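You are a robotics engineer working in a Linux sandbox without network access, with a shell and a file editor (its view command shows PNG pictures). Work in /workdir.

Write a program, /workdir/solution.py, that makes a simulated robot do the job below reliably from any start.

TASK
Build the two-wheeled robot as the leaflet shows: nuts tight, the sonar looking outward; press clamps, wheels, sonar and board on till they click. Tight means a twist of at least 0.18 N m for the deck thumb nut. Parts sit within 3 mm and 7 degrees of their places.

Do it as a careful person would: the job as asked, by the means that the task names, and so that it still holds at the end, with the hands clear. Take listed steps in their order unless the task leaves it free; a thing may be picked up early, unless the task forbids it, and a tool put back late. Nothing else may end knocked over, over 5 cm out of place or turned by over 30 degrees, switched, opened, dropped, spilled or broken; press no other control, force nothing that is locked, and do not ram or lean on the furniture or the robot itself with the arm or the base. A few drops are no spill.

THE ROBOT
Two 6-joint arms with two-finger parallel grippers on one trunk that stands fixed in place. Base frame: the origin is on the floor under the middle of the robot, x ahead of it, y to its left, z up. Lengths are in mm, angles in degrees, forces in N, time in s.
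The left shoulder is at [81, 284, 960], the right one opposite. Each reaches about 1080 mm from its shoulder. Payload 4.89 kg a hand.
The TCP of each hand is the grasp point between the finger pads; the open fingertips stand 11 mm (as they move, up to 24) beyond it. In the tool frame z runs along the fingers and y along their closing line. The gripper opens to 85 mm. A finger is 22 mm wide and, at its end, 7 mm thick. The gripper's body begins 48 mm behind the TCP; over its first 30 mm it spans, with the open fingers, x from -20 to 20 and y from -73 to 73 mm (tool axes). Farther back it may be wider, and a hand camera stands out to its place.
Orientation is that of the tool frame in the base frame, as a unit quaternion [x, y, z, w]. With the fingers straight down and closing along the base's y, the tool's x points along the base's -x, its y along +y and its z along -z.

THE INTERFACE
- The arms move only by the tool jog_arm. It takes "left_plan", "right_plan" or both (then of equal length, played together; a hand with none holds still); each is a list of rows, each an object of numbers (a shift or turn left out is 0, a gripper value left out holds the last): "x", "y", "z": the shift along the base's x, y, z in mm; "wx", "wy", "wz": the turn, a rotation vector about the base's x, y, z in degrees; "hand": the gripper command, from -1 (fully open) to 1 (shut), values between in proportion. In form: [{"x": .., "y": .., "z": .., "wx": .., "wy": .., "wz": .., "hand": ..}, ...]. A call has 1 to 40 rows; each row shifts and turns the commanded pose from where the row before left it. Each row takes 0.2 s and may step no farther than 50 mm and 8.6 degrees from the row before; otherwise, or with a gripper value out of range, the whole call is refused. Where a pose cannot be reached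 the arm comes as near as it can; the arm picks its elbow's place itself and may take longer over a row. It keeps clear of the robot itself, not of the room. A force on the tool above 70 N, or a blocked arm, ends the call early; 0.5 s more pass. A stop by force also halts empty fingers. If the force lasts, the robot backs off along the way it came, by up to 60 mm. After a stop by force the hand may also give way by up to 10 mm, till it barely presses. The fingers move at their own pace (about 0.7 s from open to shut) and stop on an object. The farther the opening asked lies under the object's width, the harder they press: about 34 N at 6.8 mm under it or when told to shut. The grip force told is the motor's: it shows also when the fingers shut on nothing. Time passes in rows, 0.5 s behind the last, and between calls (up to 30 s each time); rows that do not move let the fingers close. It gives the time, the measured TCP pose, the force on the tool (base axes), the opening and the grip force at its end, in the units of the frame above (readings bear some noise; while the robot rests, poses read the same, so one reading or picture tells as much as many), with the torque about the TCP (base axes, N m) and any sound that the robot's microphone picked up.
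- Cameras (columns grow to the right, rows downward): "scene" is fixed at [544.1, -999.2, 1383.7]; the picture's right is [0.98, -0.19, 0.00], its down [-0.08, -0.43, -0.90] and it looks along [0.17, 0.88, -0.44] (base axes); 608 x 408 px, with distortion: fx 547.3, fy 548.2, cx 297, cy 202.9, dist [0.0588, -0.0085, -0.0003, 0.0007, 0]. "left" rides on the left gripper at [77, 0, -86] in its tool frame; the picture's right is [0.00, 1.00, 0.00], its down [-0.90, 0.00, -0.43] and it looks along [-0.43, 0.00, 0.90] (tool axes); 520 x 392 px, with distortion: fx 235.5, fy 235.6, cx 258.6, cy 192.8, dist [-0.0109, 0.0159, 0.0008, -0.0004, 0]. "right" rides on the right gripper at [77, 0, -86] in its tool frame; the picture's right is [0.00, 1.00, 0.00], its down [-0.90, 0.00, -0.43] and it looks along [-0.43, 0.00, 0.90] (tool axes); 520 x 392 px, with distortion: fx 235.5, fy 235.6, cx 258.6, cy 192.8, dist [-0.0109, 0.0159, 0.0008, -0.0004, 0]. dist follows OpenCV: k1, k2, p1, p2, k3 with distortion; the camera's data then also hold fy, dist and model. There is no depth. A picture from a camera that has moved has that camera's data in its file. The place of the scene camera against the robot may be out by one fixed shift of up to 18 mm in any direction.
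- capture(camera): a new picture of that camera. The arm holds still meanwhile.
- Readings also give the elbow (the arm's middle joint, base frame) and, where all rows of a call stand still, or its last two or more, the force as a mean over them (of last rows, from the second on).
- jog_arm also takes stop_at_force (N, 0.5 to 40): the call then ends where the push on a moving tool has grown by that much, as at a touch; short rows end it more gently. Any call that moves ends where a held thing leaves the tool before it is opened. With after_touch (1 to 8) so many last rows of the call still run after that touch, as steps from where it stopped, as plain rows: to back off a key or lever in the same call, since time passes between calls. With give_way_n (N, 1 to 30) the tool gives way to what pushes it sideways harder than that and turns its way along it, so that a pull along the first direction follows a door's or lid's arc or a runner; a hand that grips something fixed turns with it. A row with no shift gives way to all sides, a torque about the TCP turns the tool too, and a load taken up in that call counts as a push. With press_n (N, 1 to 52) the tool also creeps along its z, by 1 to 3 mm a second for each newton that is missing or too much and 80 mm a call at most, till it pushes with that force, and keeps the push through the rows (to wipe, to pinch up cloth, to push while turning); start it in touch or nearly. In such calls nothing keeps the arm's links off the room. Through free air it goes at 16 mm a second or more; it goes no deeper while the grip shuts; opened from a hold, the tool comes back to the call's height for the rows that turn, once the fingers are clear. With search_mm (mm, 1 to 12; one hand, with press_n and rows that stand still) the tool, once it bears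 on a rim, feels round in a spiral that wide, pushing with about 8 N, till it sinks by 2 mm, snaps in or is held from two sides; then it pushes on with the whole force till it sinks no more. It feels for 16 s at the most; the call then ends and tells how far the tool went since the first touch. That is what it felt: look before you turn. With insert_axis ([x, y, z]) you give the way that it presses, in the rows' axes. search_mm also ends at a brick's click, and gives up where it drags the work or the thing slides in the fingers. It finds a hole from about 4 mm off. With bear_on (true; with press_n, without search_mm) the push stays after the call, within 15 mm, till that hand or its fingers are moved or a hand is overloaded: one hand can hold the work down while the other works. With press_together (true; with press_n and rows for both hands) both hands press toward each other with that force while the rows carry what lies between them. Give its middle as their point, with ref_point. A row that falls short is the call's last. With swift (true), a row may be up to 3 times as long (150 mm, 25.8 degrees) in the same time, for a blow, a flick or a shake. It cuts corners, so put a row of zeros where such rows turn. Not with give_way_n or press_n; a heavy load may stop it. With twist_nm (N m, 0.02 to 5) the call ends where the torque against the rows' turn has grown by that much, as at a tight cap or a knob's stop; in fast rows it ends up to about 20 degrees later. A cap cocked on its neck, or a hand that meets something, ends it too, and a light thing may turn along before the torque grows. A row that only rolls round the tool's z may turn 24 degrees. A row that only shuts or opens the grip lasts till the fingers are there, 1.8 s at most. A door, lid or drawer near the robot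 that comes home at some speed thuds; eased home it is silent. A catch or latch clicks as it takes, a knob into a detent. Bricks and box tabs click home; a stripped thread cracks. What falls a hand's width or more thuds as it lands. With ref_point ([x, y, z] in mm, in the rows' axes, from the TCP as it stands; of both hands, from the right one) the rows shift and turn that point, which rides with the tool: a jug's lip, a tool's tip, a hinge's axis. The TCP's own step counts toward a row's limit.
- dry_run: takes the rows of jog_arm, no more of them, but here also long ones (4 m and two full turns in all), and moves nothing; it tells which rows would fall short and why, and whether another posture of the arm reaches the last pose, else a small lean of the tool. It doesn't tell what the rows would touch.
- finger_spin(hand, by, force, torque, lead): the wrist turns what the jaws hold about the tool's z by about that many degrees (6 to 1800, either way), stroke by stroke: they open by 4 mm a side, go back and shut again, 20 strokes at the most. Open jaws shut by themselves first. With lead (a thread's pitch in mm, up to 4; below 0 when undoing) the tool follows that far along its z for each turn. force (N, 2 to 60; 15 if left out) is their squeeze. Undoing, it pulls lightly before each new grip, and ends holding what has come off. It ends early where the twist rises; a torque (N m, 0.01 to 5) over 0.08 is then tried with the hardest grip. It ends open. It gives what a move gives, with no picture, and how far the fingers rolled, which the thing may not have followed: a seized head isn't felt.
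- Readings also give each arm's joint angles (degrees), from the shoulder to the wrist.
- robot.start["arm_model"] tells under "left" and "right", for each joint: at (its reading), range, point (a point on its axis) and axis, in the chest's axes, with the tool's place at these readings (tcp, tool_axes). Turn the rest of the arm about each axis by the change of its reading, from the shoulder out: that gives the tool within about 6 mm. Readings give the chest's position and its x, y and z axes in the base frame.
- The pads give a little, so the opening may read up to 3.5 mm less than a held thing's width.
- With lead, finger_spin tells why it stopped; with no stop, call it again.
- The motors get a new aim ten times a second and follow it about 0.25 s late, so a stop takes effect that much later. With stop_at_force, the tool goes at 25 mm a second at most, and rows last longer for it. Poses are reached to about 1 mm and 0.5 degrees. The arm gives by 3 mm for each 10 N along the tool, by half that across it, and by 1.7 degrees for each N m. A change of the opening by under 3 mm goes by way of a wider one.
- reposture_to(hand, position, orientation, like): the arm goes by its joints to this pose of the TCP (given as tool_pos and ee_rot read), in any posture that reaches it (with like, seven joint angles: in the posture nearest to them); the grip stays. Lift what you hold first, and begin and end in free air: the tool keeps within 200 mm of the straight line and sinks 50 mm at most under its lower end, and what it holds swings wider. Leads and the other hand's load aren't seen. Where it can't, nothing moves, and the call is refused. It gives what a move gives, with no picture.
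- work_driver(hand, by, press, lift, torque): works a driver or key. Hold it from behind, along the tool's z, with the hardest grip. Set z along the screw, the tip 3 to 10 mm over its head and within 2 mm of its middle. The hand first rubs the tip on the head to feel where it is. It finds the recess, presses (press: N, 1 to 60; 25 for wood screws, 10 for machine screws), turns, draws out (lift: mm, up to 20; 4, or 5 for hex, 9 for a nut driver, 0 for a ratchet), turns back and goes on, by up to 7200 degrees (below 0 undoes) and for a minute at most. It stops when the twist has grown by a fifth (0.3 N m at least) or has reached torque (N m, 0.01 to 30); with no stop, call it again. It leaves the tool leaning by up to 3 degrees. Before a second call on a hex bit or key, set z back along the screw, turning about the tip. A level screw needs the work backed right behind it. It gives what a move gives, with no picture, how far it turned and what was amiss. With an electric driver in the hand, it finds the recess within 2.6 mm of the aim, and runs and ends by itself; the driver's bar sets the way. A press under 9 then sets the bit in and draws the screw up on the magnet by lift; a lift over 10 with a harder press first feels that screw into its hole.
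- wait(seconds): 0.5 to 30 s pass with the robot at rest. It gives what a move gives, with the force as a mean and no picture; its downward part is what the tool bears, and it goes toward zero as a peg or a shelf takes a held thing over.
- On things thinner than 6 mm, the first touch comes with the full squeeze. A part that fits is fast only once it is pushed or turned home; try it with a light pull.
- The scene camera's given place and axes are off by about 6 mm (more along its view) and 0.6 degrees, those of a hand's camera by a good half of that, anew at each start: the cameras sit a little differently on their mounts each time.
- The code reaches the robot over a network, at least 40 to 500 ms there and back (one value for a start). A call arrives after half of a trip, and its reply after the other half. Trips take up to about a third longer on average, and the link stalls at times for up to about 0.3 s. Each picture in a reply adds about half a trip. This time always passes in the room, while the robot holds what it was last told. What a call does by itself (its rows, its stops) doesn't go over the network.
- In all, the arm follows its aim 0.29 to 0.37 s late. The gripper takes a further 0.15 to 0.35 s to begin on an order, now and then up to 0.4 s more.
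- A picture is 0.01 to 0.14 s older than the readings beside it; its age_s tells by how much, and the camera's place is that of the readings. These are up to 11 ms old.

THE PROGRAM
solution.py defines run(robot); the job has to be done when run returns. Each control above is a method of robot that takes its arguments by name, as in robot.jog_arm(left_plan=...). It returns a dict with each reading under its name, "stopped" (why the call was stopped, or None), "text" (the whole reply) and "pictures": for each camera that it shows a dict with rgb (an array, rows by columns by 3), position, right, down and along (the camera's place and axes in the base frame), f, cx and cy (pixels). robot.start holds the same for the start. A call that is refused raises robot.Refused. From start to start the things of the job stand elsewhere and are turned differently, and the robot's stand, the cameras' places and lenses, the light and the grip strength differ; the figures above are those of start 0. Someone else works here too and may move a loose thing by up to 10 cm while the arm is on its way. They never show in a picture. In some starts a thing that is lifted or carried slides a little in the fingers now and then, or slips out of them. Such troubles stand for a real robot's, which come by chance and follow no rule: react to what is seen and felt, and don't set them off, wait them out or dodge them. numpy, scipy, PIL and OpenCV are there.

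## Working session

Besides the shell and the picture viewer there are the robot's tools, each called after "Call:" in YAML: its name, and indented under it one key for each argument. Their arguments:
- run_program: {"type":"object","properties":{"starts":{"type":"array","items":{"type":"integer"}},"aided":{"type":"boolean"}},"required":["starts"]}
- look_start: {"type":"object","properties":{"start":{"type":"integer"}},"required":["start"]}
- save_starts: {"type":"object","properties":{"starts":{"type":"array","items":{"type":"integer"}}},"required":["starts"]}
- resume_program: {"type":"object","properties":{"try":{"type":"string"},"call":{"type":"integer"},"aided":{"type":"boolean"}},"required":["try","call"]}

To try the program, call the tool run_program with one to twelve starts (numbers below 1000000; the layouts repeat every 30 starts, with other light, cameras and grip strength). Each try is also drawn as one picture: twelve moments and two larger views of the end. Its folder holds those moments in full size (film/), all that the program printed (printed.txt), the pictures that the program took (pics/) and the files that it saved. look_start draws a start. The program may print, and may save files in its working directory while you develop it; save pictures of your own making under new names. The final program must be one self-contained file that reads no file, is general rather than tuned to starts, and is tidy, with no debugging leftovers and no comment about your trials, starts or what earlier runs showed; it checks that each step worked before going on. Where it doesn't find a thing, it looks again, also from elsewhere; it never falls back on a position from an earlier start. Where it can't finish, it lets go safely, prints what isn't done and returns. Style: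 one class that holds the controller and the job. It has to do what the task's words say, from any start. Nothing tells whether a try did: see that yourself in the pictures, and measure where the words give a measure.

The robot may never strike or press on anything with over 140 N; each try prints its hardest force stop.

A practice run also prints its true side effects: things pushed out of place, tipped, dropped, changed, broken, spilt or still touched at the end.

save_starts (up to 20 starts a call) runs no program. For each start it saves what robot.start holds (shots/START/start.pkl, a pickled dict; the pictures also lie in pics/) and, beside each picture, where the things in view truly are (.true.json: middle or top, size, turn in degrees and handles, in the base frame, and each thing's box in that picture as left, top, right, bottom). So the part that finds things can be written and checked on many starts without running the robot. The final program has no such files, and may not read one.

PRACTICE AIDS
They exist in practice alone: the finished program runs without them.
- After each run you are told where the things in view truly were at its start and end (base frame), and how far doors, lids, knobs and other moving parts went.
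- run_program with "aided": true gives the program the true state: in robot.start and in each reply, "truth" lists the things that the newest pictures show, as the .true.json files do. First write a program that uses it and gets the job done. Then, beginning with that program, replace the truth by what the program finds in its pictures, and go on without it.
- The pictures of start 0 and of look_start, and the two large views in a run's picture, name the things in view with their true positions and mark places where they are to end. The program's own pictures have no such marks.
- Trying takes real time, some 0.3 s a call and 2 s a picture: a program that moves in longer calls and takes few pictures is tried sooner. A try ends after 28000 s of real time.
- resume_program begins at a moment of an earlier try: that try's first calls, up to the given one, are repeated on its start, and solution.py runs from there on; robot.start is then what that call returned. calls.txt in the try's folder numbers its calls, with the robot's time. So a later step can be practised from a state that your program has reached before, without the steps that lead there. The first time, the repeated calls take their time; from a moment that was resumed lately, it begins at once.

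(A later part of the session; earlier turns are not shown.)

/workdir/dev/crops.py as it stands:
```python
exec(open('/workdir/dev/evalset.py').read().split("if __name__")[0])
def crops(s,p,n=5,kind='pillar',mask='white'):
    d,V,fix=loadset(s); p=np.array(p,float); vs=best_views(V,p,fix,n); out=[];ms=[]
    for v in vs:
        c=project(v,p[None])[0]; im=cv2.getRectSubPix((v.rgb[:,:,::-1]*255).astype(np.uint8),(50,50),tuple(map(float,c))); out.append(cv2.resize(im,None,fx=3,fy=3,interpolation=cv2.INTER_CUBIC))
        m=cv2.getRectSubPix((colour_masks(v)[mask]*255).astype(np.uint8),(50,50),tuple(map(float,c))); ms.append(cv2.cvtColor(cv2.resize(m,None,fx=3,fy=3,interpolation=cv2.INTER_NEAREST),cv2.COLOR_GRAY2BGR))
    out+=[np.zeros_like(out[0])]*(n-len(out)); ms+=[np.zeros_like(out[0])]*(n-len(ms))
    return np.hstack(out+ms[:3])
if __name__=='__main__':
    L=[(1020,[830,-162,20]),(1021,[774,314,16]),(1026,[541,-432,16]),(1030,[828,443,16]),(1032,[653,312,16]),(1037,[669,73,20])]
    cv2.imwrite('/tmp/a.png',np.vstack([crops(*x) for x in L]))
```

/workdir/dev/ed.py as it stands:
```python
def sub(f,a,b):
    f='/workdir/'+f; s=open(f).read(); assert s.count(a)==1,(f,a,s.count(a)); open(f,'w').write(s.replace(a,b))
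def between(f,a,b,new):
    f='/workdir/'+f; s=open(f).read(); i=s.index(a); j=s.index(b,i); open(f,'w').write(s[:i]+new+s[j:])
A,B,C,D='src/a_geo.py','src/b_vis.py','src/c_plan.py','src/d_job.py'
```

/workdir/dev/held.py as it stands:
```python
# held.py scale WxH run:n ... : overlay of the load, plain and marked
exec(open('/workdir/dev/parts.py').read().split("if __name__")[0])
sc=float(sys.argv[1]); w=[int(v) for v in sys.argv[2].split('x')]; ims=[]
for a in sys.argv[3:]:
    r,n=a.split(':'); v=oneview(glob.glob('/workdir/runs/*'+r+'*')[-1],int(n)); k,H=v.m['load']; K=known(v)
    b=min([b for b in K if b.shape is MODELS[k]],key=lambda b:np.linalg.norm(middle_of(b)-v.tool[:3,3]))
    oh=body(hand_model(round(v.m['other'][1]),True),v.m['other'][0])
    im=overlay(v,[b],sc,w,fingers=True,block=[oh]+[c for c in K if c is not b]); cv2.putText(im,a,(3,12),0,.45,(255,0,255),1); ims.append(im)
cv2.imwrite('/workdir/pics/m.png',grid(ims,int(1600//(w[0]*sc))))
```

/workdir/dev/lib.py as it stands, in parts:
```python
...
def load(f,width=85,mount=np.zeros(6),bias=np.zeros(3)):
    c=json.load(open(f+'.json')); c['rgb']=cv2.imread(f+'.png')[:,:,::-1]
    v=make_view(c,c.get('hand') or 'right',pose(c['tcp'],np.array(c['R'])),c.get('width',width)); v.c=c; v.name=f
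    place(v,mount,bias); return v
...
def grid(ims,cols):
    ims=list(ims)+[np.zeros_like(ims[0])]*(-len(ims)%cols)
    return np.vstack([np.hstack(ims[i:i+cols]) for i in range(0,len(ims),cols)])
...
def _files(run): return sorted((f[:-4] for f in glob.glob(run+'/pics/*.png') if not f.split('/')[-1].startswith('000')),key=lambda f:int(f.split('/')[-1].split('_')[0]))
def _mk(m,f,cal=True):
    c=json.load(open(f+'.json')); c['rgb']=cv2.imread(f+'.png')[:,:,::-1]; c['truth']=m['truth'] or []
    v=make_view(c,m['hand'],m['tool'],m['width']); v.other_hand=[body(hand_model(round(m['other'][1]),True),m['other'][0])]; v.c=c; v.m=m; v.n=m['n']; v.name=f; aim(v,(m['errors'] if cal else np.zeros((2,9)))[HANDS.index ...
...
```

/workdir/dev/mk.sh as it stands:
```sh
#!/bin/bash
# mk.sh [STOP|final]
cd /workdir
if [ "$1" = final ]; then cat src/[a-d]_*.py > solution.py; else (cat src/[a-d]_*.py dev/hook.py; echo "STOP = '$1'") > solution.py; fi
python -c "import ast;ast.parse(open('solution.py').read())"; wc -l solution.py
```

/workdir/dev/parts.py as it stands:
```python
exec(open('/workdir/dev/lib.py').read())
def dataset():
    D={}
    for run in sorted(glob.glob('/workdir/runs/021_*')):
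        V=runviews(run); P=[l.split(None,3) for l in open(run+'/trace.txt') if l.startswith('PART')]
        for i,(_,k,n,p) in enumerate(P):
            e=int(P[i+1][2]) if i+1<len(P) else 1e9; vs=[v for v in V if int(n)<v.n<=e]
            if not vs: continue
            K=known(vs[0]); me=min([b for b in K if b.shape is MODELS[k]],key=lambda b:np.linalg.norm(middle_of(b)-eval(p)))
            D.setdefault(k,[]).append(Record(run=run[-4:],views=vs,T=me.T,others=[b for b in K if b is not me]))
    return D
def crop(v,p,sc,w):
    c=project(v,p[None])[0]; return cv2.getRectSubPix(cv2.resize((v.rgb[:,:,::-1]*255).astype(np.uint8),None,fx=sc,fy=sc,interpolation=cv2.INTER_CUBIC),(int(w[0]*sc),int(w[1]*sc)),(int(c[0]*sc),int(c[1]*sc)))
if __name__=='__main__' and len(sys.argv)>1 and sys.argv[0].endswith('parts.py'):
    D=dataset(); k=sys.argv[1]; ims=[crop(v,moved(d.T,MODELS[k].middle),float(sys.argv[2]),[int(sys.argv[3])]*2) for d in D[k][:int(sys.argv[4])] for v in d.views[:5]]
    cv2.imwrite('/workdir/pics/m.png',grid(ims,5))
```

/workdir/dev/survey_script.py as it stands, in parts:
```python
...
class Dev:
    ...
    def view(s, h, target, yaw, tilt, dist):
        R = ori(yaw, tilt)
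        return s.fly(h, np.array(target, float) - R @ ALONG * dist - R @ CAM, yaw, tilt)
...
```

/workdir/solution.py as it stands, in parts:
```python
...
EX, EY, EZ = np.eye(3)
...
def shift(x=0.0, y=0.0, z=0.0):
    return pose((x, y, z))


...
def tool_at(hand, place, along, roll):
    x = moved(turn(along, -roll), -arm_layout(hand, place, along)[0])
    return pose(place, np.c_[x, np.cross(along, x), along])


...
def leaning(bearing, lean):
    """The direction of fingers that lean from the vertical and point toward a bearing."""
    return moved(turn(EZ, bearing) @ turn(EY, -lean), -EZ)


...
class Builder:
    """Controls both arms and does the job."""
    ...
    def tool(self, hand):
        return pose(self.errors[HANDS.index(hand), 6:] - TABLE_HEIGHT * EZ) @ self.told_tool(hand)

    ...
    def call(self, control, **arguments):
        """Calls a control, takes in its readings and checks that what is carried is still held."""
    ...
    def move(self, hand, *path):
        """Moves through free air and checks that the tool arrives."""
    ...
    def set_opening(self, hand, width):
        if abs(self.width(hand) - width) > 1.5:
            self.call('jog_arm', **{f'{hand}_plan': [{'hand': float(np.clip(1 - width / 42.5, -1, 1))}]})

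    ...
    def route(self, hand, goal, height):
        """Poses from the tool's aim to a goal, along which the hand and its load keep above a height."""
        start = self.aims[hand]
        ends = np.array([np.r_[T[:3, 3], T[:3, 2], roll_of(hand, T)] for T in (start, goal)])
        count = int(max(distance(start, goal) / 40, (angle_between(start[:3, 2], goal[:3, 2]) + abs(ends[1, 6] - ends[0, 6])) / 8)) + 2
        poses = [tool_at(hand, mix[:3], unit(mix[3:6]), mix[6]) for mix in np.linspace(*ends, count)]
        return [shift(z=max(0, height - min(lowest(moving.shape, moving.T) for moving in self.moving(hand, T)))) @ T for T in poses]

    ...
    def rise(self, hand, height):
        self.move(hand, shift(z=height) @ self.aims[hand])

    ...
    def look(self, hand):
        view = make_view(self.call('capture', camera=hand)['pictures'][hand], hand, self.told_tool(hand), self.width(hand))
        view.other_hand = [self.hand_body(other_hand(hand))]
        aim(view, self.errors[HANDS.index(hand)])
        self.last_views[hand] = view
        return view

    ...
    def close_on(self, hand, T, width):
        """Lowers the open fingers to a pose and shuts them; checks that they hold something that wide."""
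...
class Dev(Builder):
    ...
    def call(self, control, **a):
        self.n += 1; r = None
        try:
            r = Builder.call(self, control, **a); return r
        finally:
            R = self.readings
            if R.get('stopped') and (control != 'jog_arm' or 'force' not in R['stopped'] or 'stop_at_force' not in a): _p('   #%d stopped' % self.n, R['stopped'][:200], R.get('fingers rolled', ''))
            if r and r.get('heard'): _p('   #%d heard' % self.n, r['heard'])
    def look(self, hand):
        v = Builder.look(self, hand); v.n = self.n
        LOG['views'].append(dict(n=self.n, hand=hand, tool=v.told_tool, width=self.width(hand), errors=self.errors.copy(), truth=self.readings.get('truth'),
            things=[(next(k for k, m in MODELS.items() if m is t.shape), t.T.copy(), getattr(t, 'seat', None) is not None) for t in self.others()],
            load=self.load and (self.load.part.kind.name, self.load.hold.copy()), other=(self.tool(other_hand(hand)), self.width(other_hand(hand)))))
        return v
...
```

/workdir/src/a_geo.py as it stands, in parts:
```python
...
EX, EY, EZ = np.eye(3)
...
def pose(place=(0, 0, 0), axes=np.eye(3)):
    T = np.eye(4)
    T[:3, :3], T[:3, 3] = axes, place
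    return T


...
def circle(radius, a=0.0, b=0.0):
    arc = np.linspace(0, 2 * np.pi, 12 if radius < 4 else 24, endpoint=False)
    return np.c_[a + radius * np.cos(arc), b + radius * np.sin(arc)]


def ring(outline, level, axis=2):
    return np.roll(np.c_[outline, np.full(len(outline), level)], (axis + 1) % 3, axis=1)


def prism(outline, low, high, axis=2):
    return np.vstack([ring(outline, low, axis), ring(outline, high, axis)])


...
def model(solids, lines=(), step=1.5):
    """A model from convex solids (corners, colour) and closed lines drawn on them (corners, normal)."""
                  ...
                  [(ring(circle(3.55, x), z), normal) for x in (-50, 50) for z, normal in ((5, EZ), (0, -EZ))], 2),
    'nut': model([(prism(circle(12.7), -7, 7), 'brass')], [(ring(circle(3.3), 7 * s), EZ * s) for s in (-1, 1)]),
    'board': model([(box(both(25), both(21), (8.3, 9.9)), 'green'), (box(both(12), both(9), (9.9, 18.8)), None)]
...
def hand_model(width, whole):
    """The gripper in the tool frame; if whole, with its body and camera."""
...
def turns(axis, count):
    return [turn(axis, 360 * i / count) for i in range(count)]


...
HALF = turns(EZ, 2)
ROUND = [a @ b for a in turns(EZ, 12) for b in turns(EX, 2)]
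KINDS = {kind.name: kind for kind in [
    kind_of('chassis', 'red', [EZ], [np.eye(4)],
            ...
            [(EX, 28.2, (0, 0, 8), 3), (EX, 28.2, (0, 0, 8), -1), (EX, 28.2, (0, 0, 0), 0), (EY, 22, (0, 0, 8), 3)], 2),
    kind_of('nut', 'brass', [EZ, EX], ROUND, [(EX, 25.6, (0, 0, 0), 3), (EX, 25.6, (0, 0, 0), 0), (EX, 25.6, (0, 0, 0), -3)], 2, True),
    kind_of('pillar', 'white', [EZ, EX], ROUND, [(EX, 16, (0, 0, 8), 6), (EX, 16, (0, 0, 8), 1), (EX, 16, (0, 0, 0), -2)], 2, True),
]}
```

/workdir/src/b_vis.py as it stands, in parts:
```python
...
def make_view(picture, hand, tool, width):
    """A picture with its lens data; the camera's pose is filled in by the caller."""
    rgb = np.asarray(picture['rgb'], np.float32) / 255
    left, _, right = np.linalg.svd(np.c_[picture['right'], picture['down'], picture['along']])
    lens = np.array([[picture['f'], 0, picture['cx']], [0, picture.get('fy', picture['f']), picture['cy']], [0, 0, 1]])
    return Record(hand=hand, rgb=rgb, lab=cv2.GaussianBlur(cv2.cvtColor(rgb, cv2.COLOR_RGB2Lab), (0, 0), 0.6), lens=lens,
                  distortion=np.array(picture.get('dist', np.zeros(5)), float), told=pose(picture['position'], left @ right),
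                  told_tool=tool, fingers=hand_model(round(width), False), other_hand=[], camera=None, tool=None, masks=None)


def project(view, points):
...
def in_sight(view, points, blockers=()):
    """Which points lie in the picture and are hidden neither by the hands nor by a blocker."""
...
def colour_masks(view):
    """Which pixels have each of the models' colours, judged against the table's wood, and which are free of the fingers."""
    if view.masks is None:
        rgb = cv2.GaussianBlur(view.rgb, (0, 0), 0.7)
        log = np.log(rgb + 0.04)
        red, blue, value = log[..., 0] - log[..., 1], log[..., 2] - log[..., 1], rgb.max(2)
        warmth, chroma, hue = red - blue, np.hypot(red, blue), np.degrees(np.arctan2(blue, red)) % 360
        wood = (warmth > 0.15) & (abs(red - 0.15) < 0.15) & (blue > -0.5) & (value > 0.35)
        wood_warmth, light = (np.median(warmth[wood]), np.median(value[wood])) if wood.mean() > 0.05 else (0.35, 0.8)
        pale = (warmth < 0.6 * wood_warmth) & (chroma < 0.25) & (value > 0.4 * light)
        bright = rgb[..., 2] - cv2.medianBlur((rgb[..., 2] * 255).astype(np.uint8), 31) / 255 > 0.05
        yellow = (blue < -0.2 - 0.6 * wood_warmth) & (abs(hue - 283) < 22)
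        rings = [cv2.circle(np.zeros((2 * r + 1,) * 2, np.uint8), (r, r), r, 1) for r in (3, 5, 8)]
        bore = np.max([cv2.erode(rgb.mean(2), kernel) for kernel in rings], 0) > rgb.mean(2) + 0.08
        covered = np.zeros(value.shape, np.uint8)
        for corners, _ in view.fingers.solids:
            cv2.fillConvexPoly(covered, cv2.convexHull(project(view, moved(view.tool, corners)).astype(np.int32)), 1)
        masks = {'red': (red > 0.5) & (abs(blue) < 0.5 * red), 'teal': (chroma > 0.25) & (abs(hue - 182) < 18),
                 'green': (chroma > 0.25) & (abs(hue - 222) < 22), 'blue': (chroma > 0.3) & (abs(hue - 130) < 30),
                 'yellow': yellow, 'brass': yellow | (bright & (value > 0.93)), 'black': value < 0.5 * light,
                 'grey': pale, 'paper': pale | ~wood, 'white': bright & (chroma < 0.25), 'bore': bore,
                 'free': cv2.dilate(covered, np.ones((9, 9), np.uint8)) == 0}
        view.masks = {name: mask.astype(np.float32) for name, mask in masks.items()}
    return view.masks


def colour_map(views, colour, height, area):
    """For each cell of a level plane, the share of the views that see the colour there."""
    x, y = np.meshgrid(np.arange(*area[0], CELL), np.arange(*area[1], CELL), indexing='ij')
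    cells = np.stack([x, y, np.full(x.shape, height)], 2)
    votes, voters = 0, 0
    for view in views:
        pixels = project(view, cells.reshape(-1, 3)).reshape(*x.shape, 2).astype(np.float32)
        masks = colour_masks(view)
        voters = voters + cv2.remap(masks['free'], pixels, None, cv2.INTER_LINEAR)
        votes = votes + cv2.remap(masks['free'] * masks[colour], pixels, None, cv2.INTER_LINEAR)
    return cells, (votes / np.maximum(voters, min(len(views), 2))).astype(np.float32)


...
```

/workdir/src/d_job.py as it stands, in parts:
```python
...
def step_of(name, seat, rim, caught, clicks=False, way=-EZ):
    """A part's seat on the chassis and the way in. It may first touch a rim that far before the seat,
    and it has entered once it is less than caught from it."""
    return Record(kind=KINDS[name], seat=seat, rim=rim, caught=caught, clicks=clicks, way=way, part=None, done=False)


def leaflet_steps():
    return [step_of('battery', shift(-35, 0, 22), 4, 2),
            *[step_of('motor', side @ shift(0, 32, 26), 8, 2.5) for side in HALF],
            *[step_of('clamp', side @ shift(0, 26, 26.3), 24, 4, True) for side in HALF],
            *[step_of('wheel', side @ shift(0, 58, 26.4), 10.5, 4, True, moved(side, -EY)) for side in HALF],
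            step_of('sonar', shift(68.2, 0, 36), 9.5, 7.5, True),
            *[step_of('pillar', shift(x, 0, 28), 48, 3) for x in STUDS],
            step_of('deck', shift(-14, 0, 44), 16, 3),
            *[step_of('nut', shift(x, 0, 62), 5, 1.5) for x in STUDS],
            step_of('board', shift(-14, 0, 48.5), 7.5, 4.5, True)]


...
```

```bash
cd /workdir && cp solution.py /tmp/sol_prev.py && dev/mk.sh final && cat >> solution.py <<'EOF'

def run(robot):
    b=Builder(robot); rng=np.random.default_rng(0); hand='right'
    def raw(d,n=1,**o):
        b.call('jog_arm',**{hand+'_plan':[dict(zip('xyz',(np.array(d,float)/n).tolist()))]*n+[{},{}]},**o)
    for P in ((730,-20,130),(600,-60,130)):
        T=tool_at(hand,np.array(P,float),-EZ,0); b.move(hand,*b.route(hand,T,100),T)
        for k in range(7):
            goal=np.array(P,float)+rng.uniform(-1,1,3); out=[]
            E=lambda g:(b.tool(hand)[:3,3]-g).round(1).tolist()
            raw(goal+(0,0,12)-b.tool(hand)[:3,3],2); out.append(E(goal+(0,0,12)))
            raw((0,0,-12),2); out.append(E(goal))
            for _ in range(3 if k%2 else 0):
                raw(goal-b.tool(hand)[:3,3]); out.append(E(goal))
            d=np.array((0,0,-12) if k<4 else (0,12,0))
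            out.append('|')
            for j in (1,2,3):
                raw(d/3,2,stop_at_force=5); out.append(E(goal+d*j/3))
            print(k,*out)
        b.aims[hand]=b.tool(hand)
EOF
```

```text
1467 solution.py
```

Call:
run_program:
  starts: [1072]
  aided: true

```text
start 1072: the program ran to its end; ended at 162 s after 93 calls; force stops 0; side effects: none; picture: runs/031_start1072/film.png
truly, at the start (base frame, mm): robot chassis middle [865.0, -58.0, 770.0], turned 104.0 degrees; drive motor middle [775.0, 148.0, 754.0], turned -90.0 degrees; deck pillar middle [717.0, -91.0, 756.0], turned 20.0 degrees; drive motor middle [775.0, -208.0, 754.0], turned -88.0 degrees; deck pillar middle [954.0, -222.0, 760.0], turned 42.0 degrees; battery pack middle [684.0, 213.0, 750.0], turned -45.0 degrees; top deck middle [947.0, 303.0, 757.0], turned -63.0 degrees; motor clamp middle [947.0, 118.0, 758.0], turned 93.0 degrees; motor clamp middle [749.0, -282.0, 758.0], turned -80.0 degrees; drive wheel middle [775.0, 265.0, 770.0], turned 70.0 degrees; drive wheel middle [775.0, -325.0, 770.0], turned 69.0 degrees; deck thumb nut middle [787.0, 57.0, 747.0], turned -143.0 degrees; deck thumb nut middle [846.0, -216.0, 751.0], turned -89.0 degrees; control board middle [967.0, -341.0, 752.0], turned 160.0 degrees; sonar head middle [689.0, -14.0, 747.0], turned -134.0 degrees; first robot tray middle [840.0, 195.0, 747.0], turned -90.0 degrees
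truly, at the end (base frame, mm): robot chassis middle [865.0, -58.0, 770.0], turned 104.0 degrees; drive motor middle [775.0, 148.0, 754.0], turned -90.0 degrees; deck pillar middle [717.0, -91.0, 756.0], turned 20.0 degrees; drive motor middle [775.0, -208.0, 754.0], turned -88.0 degrees; deck pillar middle [954.0, -222.0, 760.0], turned 42.0 degrees; battery pack middle [684.0, 213.0, 750.0], turned -45.0 degrees; top deck middle [947.0, 303.0, 757.0], turned -63.0 degrees; motor clamp middle [947.0, 118.0, 758.0], turned 93.0 degrees; motor clamp middle [749.0, -282.0, 758.0], turned -80.0 degrees; drive wheel middle [775.0, 265.0, 770.0], turned 70.0 degrees; drive wheel middle [775.0, -325.0, 770.0], turned 69.0 degrees; deck thumb nut middle [787.0, 57.0, 747.0], turned -143.0 degrees; deck thumb nut middle [846.0, -216.0, 751.0], turned -89.0 degrees; control board middle [967.0, -341.0, 752.0], turned 160.0 degrees; sonar head middle [689.0, -14.0, 747.0], turned -134.0 degrees; second robot tray middle [840.0, -255.0, 747.0], turned -90.0 degrees
0 [0.7, -0.2, -0.7] [0.9, 0.4, -0.4] | [1.6, 0.5, -1.3] [1.4, 0.4, -0.9] [1.8, 0.9, -0.5]
1 [-0.1, -0.3, 0.2] [-0.1, -0.2, 0.1] [-0.1, -0.2, 0.2] [-0.0, -0.4, -0.7] [0.1, -0.3, 0.5] | [-0.8, -0.3, 0.4] [-0.4, -0.2, 0.6] [-1.3, 1.0, 0.8]
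2 [1.0, -1.1, -0.4] [-0.3, -0.7, -0.2] | [0.9, -0.9, -0.2] [1.0, -1.2, 0.2] [0.9, -1.0, -0.7]
3 [-0.3, 1.4, -0.3] [-0.3, 1.1, -0.2] [0.4, -0.1, -0.2] [-0.8, 0.1, -0.1] [0.0, -0.0, -0.2] | [1.2, -1.1, 0.9] [1.1, -1.2, 0.1] [0.2, -1.0, 0.6]
4 [0.2, 0.7, 0.0] [-0.2, 0.4, -0.3] | [-0.7, 0.9, -0.2] [-0.4, 1.0, 0.0] [0.7, 0.3, -0.1]
5 [-0.8, 0.1, 0.2] [-0.2, -0.2, -0.2] [-0.3, -0.3, 0.9] [-0.1, 0.9, -0.2] [0.8, -0.4, 0.1] | [0.1, -0.2, -0.2] [0.2, -1.5, 0.1] [0.3, -0.3, -0.2]
6 [-0.3, -0.6, -0.1] [-0.3, -0.3, -0.3] | [-0.1, 0.3, -0.3] [-0.2, 0.2, 0.1] [-0.2, -0.6, -0.1]
0 [0.1, 0.5, 0.6] [0.3, 0.6, 0.6] | [0.3, 1.2, 1.2] [0.3, 1.1, 1.4] [0.4, 1.2, 1.1]
1 [1.3, 0.3, 0.0] [0.8, 0.7, 0.1] [-0.4, -0.2, 0.1] [-0.4, -0.2, 0.1] [0.5, -0.5, 0.2] | [-0.3, 0.5, 0.5] [-0.1, 0.4, -0.6] [-0.2, 0.8, 0.5]
2 [-0.3, -1.0, -1.5] [1.2, -1.3, -1.4] | [1.1, -1.2, -1.1] [0.2, -0.9, -0.5] [0.1, -1.1, -0.5]
3 [0.0, 0.2, 0.8] [0.4, 0.1, 0.1] [0.1, -1.2, 0.5] [0.2, 0.0, -0.9] [-0.8, 0.3, 0.3] | [-0.7, 1.0, 0.3] [-0.5, 1.0, 0.4] [-0.5, 1.3, 0.4]
4 [-0.7, 0.5, -1.0] [0.4, 0.2, -0.4] | [0.4, -0.6, -0.3] [-0.5, -0.1, 0.2] [-0.2, -0.4, 0.1]
5 [0.0, -0.3, -0.8] [0.2, -0.1, -0.3] [0.2, -0.1, -0.3] [0.3, -0.2, 1.0] [-0.9, 0.2, -0.1] | [-0.3, 0.1, -1.1] [-0.9, 0.7, -0.6] [-0.3, 1.3, -0.7]
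6 [-0.2, -0.8, -0.1] [-0.4, -0.5, -0.1] | [0.1, -0.5, 0.2] [-0.6, -0.3, 0.2] [-0.5, -1.0, 0.3]
```

```bash
cd /workdir && python dev/held.py 5 80x70 030_start1049:480 030_start1049:481 030_start1049:485 030_start1049:486 030_start1049:396 030_start1049:397 030_start1072:258 030_start1072:259; grep -n ' hold ' runs/030_start1049/trace.txt | grep -v 'hold \[-\?0.0, -\?0.0, -\?0.0\]' | cut -c1-130
```

```text
45:  #122 hold [0.14, 0.54, 0.32] [0.1, 0.6, -0.1] ['0.69', '0.69'] truth[-0.2, 0.1, -0.2]
66:  #188 hold [0.12, 0.35, -0.22] [0.1, -0.3, -0.1] ['0.64', '0.76'] truth[-0.4, -1.1, -0.8]
80:  #226 hold [0.38, -0.52, -0.18] [1.0, 2.7, 0.1] ['0.63', '0.64'] truth[-0.2, -0.0, 0.4]
88:  #251 hold [0.91, 0.24, -0.62] [0.0, -0.0, 0.1] ['0.57', '0.70'] truth[0.2, 0.3, -0.9]
127:  #365 hold [-1.67, -0.29, -0.52] [-0.2, -0.8, 0.2] ['0.42', '0.69'] truth[-0.7, -0.1, -0.5]
136:  #399 hold [-2.02, 0.17, 1.29] [0.2, 2.5, -0.0] ['0.32', '0.28'] truth[-2.1, 0.6, 2.0]
139:  #404 hold [1.82, 0.28, -2.39] [0.2, -3.0, -0.0] ['0.39', '0.28'] truth[-0.0, 0.1, -0.3]
147:  #430 hold [-0.69, 0.47, 0.44] [0.0, -0.0, -0.0] ['0.29', '0.66'] truth[-0.7, 0.2, -0.0]
155:  #458 hold [0.28, 0.75, -0.36] [-0.7, 0.3, -0.2] ['0.73', '0.74'] truth[-0.1, -0.3, -0.4]
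163:  #481 hold [-1.24, 0.34, -2.08] [0.1, -2.5, 0.1] ['0.51', '0.46'] truth[-1.5, 0.5, -1.4]
213:  #585 hold [-1.03, 0.18, -2.31] [0.2, -2.3, 0.1] ['0.46', '0.57'] truth[-1.7, 0.6, -2.3]
263:  #686 hold [-1.43, 0.03, -2.26] [0.1, -2.0, 0.0] ['0.44', '0.53'] truth[-1.8, 1.0, -2.4]
281:  #716 hold [1.23, 0.24, 1.63] [0.7, 1.0, 0.0] ['0.38', '0.56'] truth[-0.4, 0.3, -0.9]
311:  #829 hold [0.04, -0.2, -0.67] [0.3, -1.2, 0.2] ['0.60', '0.61'] truth[-0.7, -0.2, 0.7]
```

View /workdir/pics/m.png

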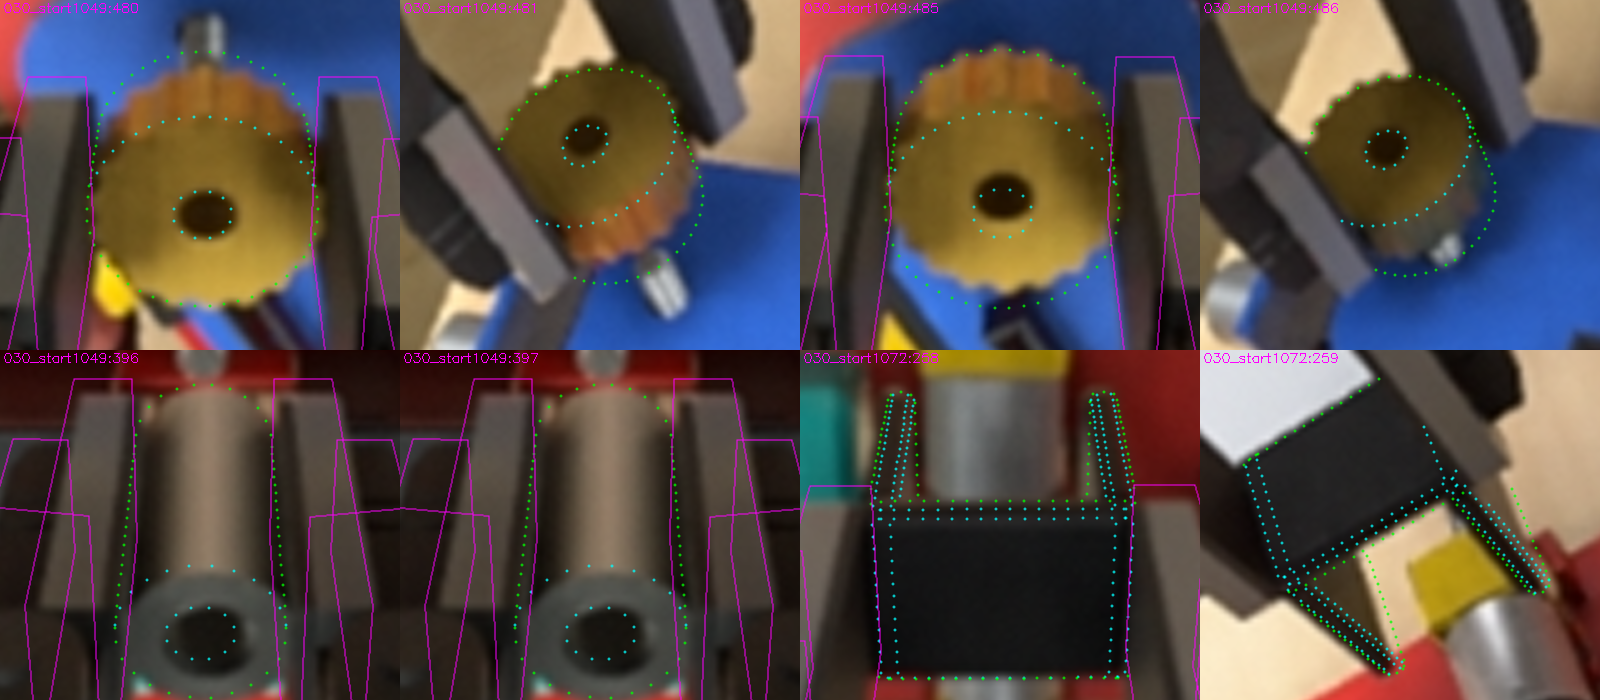

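```bash
cd /workdir && python - <<'EOF'
import pickle,glob,collections
C=collections.defaultdict(collections.Counter)
for run in sorted(glob.glob('/workdir/runs/0[23]*')):
    try: L=pickle.load(open(run+'/log.pkl','rb'))['views']
    except Exception: continue
    seen=set()
    for m in L:
        for t in m['truth'] or []:
            k=t['name'].split()[-1]
            if k in('nut','pillar','pack') and t.get('tilt',0)>60 and (k,t['tilt']//20) not in seen: seen.add((k,t['tilt']//20)); print(run[-13:],m['n'],t)
            if k=='nut': C[k][tuple(t['size'])]+=1
print(C)
EOF
dev/mk.sh final; cat >> solution.py <<'EOF'

def run(robot):
    b=Builder(robot); hand='right'
    T=tool_at(hand,np.array([700,-100,200.]),-EZ,0); b.move(hand,*b.route(hand,T,100),T); b.look(hand)
    t=min((t for t in b.readings['truth'] if 'nut' in t['name']),key=lambda t:t['centre'][2]+abs(t['centre'][1])/100); p=np.array(t['centre'])-(0,0,740); print(t)
    T=tool_at(hand,p+(0,0,24+2.),-EZ,0); b.set_opening(hand,42); b.move(hand,*b.route(hand,shift(z=60)@T,70)); b.close_on(hand,T,25.6); b.rise(hand,80)
    for lean in (0,25,45):
        a=leaning(90,lean); G=tool_at(hand,np.array([600,0,200.]),a,0); 
        G=min((tool_at(hand,np.array([600,0,200.]),a,r) for r in range(-150,151,10)),key=lambda G:abs(G[1,1])+abs(G[2,1])); b.move(hand,*b.route(hand,G,100),G); q=G[:3,3]+a*22
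        if lean==0:
            H=max((tool_at('left',q+(0,90,-55),leaning(-90,50),r) for r in range(-150,151,10)),key=lambda G:-G[2,0]); H=max((tool_at('left',q+(0,100,5),leaning(-90,50),r) for r in range(-150,151,10)),key=lambda G:-G[2,0])
            b.move('left',*b.route('left',H,100),H)
        b.look('left')
EOF
```

```text
022_start1021 1031 {'name': 'deck thumb nut', 'centre': [675.0, -97.0, 802.0], 'size': [26.0, 26.0, 14.0], 'yaw': -59.0, 'tilt': 90, 'foot_top_z': [788.0, 816.0]}
028_start1035 104 {'name': 'deck pillar', 'centre': [709.0, -322.0, 752.0], 'size': [16.0, 16.0, 32.0], 'yaw': -123.0, 'tilt': 90, 'foot_top_z': [742.0, 761.0]}
028_start1037 100 {'name': 'battery pack', 'centre': [543.0, -47.0, 750.0], 'size': [50.0, 30.0, 20.0], 'yaw': 26.0, 'tilt': 180, 'foot_top_z': [740.0, 760.0]}
030_start1048 435 {'name': 'deck pillar', 'centre': [714.0, -173.0, 748.0], 'size': [16.0, 16.0, 32.0], 'yaw': 114.0, 'tilt': 90, 'foot_top_z': [738.0, 758.0]}
defaultdict(<class 'collections.Counter'>, {'nut': Counter({(26.0, 26.0, 14.0): 12222})})
1467 solution.py
```

Call:
run_program:
  starts: [1064]
  aided: true

```text
start 1064: the program ran to its end; ended at 34 s after 17 calls; force stops 0; side effects: bot nut is still touched; picture: runs/032_start1064/film.png
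truly, at the start (base frame, mm): robot chassis middle [838.0, 58.0, 770.0], turned -89.0 degrees; drive motor middle [725.0, 198.0, 754.0], turned -92.0 degrees; deck pillar middle [634.0, -85.0, 756.0], turned 13.0 degrees; drive motor middle [725.0, -158.0, 754.0], turned -88.0 degrees; deck pillar middle [724.0, -25.0, 756.0], turned 104.0 degrees; battery pack middle [630.0, 222.0, 750.0], turned 68.0 degrees; top deck middle [815.0, 277.0, 755.0], turned 21.0 degrees; motor clamp middle [636.0, 160.0, 754.0], turned -159.0 degrees; motor clamp middle [677.0, -53.0, 754.0], turned 27.0 degrees; drive wheel middle [725.0, 315.0, 770.0], turned 71.0 degrees; drive wheel middle [725.0, -275.0, 770.0], turned 69.0 degrees; deck thumb nut middle [632.0, 8.0, 747.0], turned -176.0 degrees; deck thumb nut middle [827.0, -111.0, 751.0], turned 111.0 degrees; control board middle [836.0, -399.0, 749.0], turned 139.0 degrees; sonar head middle [737.0, -88.0, 749.0], turned 177.0 degrees; second robot tray middle [790.0, -205.0, 747.0], turned -90.0 degrees
truly, at the end (base frame, mm): robot chassis middle [838.0, 58.0, 770.0], turned -89.0 degrees; drive motor middle [725.0, 198.0, 754.0], turned -92.0 degrees; deck pillar middle [634.0, -85.0, 756.0], turned 13.0 degrees; drive motor middle [725.0, -158.0, 754.0], turned -88.0 degrees; deck pillar middle [724.0, -25.0, 756.0], turned 104.0 degrees; battery pack middle [630.0, 222.0, 750.0], turned 68.0 degrees; top deck middle [815.0, 277.0, 755.0], turned 21.0 degrees; motor clamp middle [636.0, 160.0, 754.0], turned -159.0 degrees; motor clamp middle [677.0, -53.0, 754.0], turned 27.0 degrees; drive wheel middle [725.0, 315.0, 770.0], turned 71.0 degrees; drive wheel middle [725.0, -275.0, 770.0], turned 69.0 degrees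; deck thumb nut middle [600.0, 18.0, 921.0], turned 56.0 degrees; deck thumb nut middle [827.0, -111.0, 751.0], turned 111.0 degrees; control board middle [836.0, -399.0, 749.0], turned 139.0 degrees; sonar head middle [737.0, -88.0, 749.0], turned 177.0 degrees; first robot tray middle [790.0, 245.0, 747.0], turned -90.0 degrees
{'name': 'deck thumb nut', 'centre': [632.0, 8.0, 747.0], 'size': [26.0, 26.0, 14.0], 'yaw': -176.0, 'tilt': 0, 'foot_top_z': [740.0, 754.0]}
```

```bash
cd /workdir && ls runs/032_start1064/pics; python - <<'EOF'
import cv2,glob,numpy as np,json
F=sorted(glob.glob('/workdir/runs/032_start1064/pics/*left.png'))[1:]
ims=[]
for f in F:
    im=cv2.imread(f); c=json.load(open(f[:-4]+'.json')); ims.append(im)
cv2.imwrite('/tmp/a.png',np.hstack(ims))
EOF
```

```text
000_left.json
000_left.png
000_right.json
000_right.png
000_scene.json
000_scene.png
003_right.json
003_right.png
017_left.json
017_left.png
019_left.json
019_left.png
022_left.json
022_left.png
```

View /tmp/a.png

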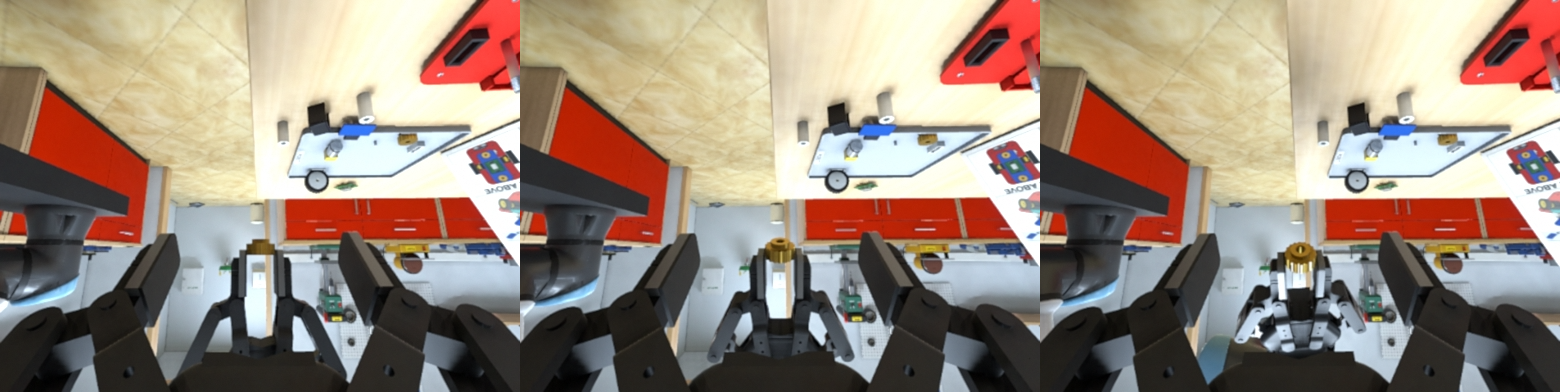

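```bash
cd /workdir && python - <<'EOF'
import cv2,glob,numpy as np,json
F=sorted(glob.glob('/workdir/runs/032_start1064/pics/*left.png'))[1:]
ims=[cv2.resize(cv2.imread(f)[230:275,238:283],None,fx=11,fy=11,interpolation=cv2.INTER_CUBIC) for f in F]
cv2.imwrite('/tmp/a.png',np.hstack(ims))
EOF
```

```text
(no output)
```

View /tmp/a.png

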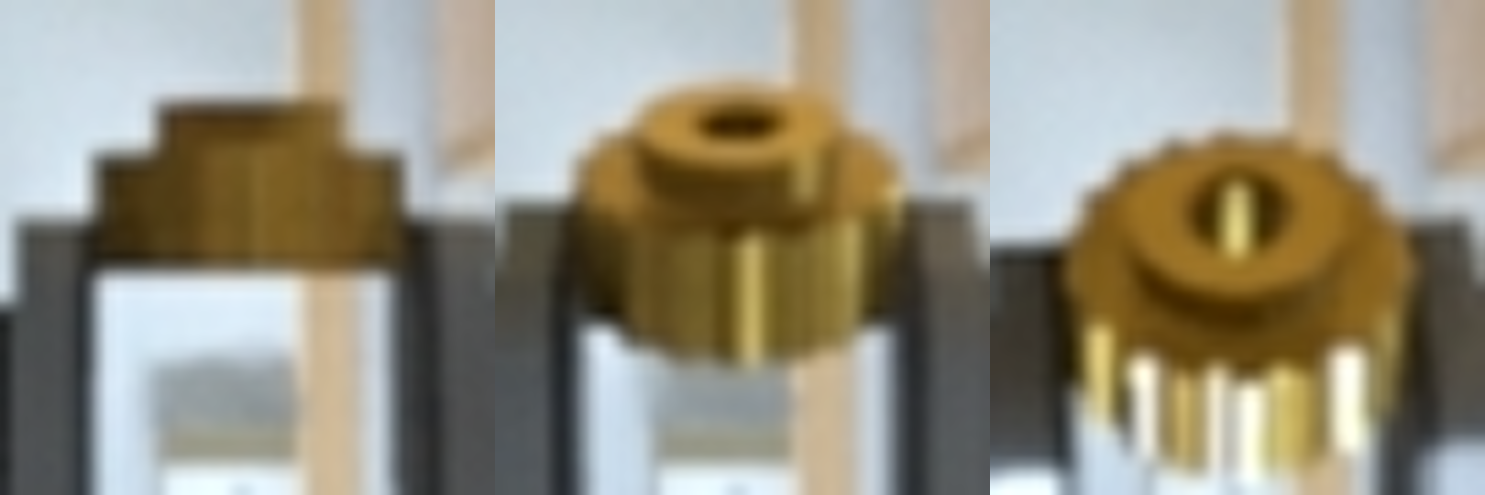

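```bash
cd /workdir && cat > /tmp/p.py <<'EOF'
exec(open('/workdir/dev/ed.py').read())
sub(A,"""model([(prism(circle(12.7), -7, 7), 'brass')], [(ring(circle(3.3), 7 * s), EZ * s) for s in (-1, 1)]),""",
"""model([(prism(circle(12.7), -2.3, 7), 'brass'), (prism(circle(7.9), -7, -2.3), 'brass')],
                 [(ring(circle(3), 7 * s), EZ * s) for s in (-1, 1)]),""")
sub(A,"""[EZ, EX], ROUND, [(EX, 25.6, (0, 0, 0), 3), (EX, 25.6, (0, 0, 0), 0), (EX, 25.6, (0, 0, 0), -3)], 2, True),""",
"""[EZ, EX, -EZ], turns(EZ, 12), [(EX, 25.6, (0, 0, 2.3), depth) for depth in (5, 2, -0.5, -2.3)], 2, True),""")
sub(A,"""[EZ, EX], ROUND, [(EX, 16, (0, 0, 8), 6), (EX, 16, (0, 0, 8), 1), (EX, 16, (0, 0, 0), -2)], 2, True),""",
"""[EZ, EX], [a @ b for a in turns(EZ, 12) for b in turns(EX, 2)],
            [(EX, 16, (0, 0, 8), 6), (EX, 16, (0, 0, 8), 1), (EX, 16, (0, 0, 0), -2), (EZ, 32, (0, 0, 0), 3), (EZ, 32, (0, 0, 0), -4)], 2, True),""")
sub(A,"ROUND = [a @ b for a in turns(EZ, 12) for b in turns(EX, 2)]\n","")
sub(D,"step_of('nut', shift(x, 0, 62), 5, 1.5)","step_of('nut', shift(x, 0, 62), 5, 2.5)")
# memory
sub(B,"""    rgb = np.asarray(picture['rgb'], np.float32) / 255
""","""    rgb = np.asarray(picture['rgb'], np.uint8)
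    lab = cv2.GaussianBlur(cv2.cvtColor(rgb / np.float32(255), cv2.COLOR_RGB2Lab), (0, 0), 0.6)
""")
sub(B,"""lab=cv2.GaussianBlur(cv2.cvtColor(rgb, cv2.COLOR_RGB2Lab), (0, 0), 0.6), lens=lens,
                  distortion=np.array(picture.get('dist', np.zeros(5)), float), told=pose(picture['position'], left @ right),
                  told_tool=tool, fingers=hand_model(round(width), False), other_hand=[], camera=None, tool=None, masks=None)""",
"""lab=lab, lens=lens, distortion=np.array(picture.get('dist', np.zeros(5)), float),
                  told=pose(picture['position'], left @ right), told_tool=tool, fingers=hand_model(round(width), False),
                  other_hand=[], camera=None, tool=None, masks=None)""")
sub(B,"rgb = cv2.GaussianBlur(view.rgb, (0, 0), 0.7)","rgb = cv2.GaussianBlur(view.rgb / np.float32(255), (0, 0), 0.7)")
sub(B,"        masks = {'red': (red > 0.5)","        view.masks = {\n            'red': (red > 0.5)")
s=open('/workdir/'+B).read(); s=s.replace("\n                 'green': (chroma","\n            'green': (chroma").replace("\n                 'yellow': yellow","\n            'yellow': yellow").replace("\n                 'grey': pale","\n            'grey': pale").replace("\n                 'free': cv2","\n            'free': cv2"); open('/workdir/'+B,'w').write(s)
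sub(B,"        view.masks = {name: mask.astype(np.float32) for name, mask in masks.items()}\n","")
sub(B,"cv2.remap(masks['free'], pixels","cv2.remap(np.float32(masks['free']), pixels")
sub(B,"cv2.remap(masks['free'] * masks[colour], pixels","cv2.remap(np.float32(masks['free'] & masks[colour]), pixels")
EOF
python /tmp/p.py; sed -i 's/(v.rgb\[:,:,::-1\]\*255).astype(np.uint8)/np.ascontiguousarray(v.rgb[:,:,::-1])/' dev/*.py; sed -i 's/(colour_masks(v)\[mask\]\*255)/(colour_masks(v)[mask]*np.uint8(255))/' dev/crops.py
cat > /tmp/t6.py <<'EOF'
exec(open('/workdir/dev/lib.py').read())
def crop(run,name,lo=0,hi=9999,k=3,size=110):
    L=pickle.load(open(run+'/log.pkl','rb'))['views']; F=_files(run); c=[]
    for m,f in zip(L,F):
        if not lo<=m['n']<=hi: continue
        for t in m['truth'] or []:
            if t['name'].endswith(name):
                cam=np.array(json.load(open(f+'.json'))['position']); c.append((np.linalg.norm(cam-t['centre']),m,f,t))
    out=[]
    for d,m,f,t in sorted(c,key=lambda x:x[0]):
        m.setdefault('other',(shift(0,0,900),85)); v=_mk(m,f); p=np.array(t['centre'])-(0,0,740)
        if in_sight(v,p+np.array([[0,0,5],[20,0,5],[-20,0,5],[0,20,5],[0,-20,5]])).all():
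            out.append(cv2.resize(cv2.getRectSubPix(np.ascontiguousarray(v.rgb[:,:,::-1]),(size,size),tuple(map(float,project(v,p[None])[0]))),(320,320),interpolation=cv2.INTER_CUBIC))
        if len(out)==k: break
    return out+[np.zeros((320,320,3),np.uint8)]*(k-len(out))
R='/workdir/runs/'
ims=crop(R+'028_start1037','pack',100,k=2)+crop(R+'030_start1067','pack',0,200,k=2)+crop(R+'030_start1062','pack',0,150,k=1)+crop(R+'030_start1067','board',0,650)+crop(R+'030_start1064','board',0,640,k=2)+crop(R+'030_start1064','top deck',0,495,k=3,size=220)+crop(R+'030_start1062','top deck',0,470,k=2,size=220)
cv2.imwrite('/tmp/a.png',grid(ims,5))
EOF
python /tmp/t6.py
```

```text
(no output)
```

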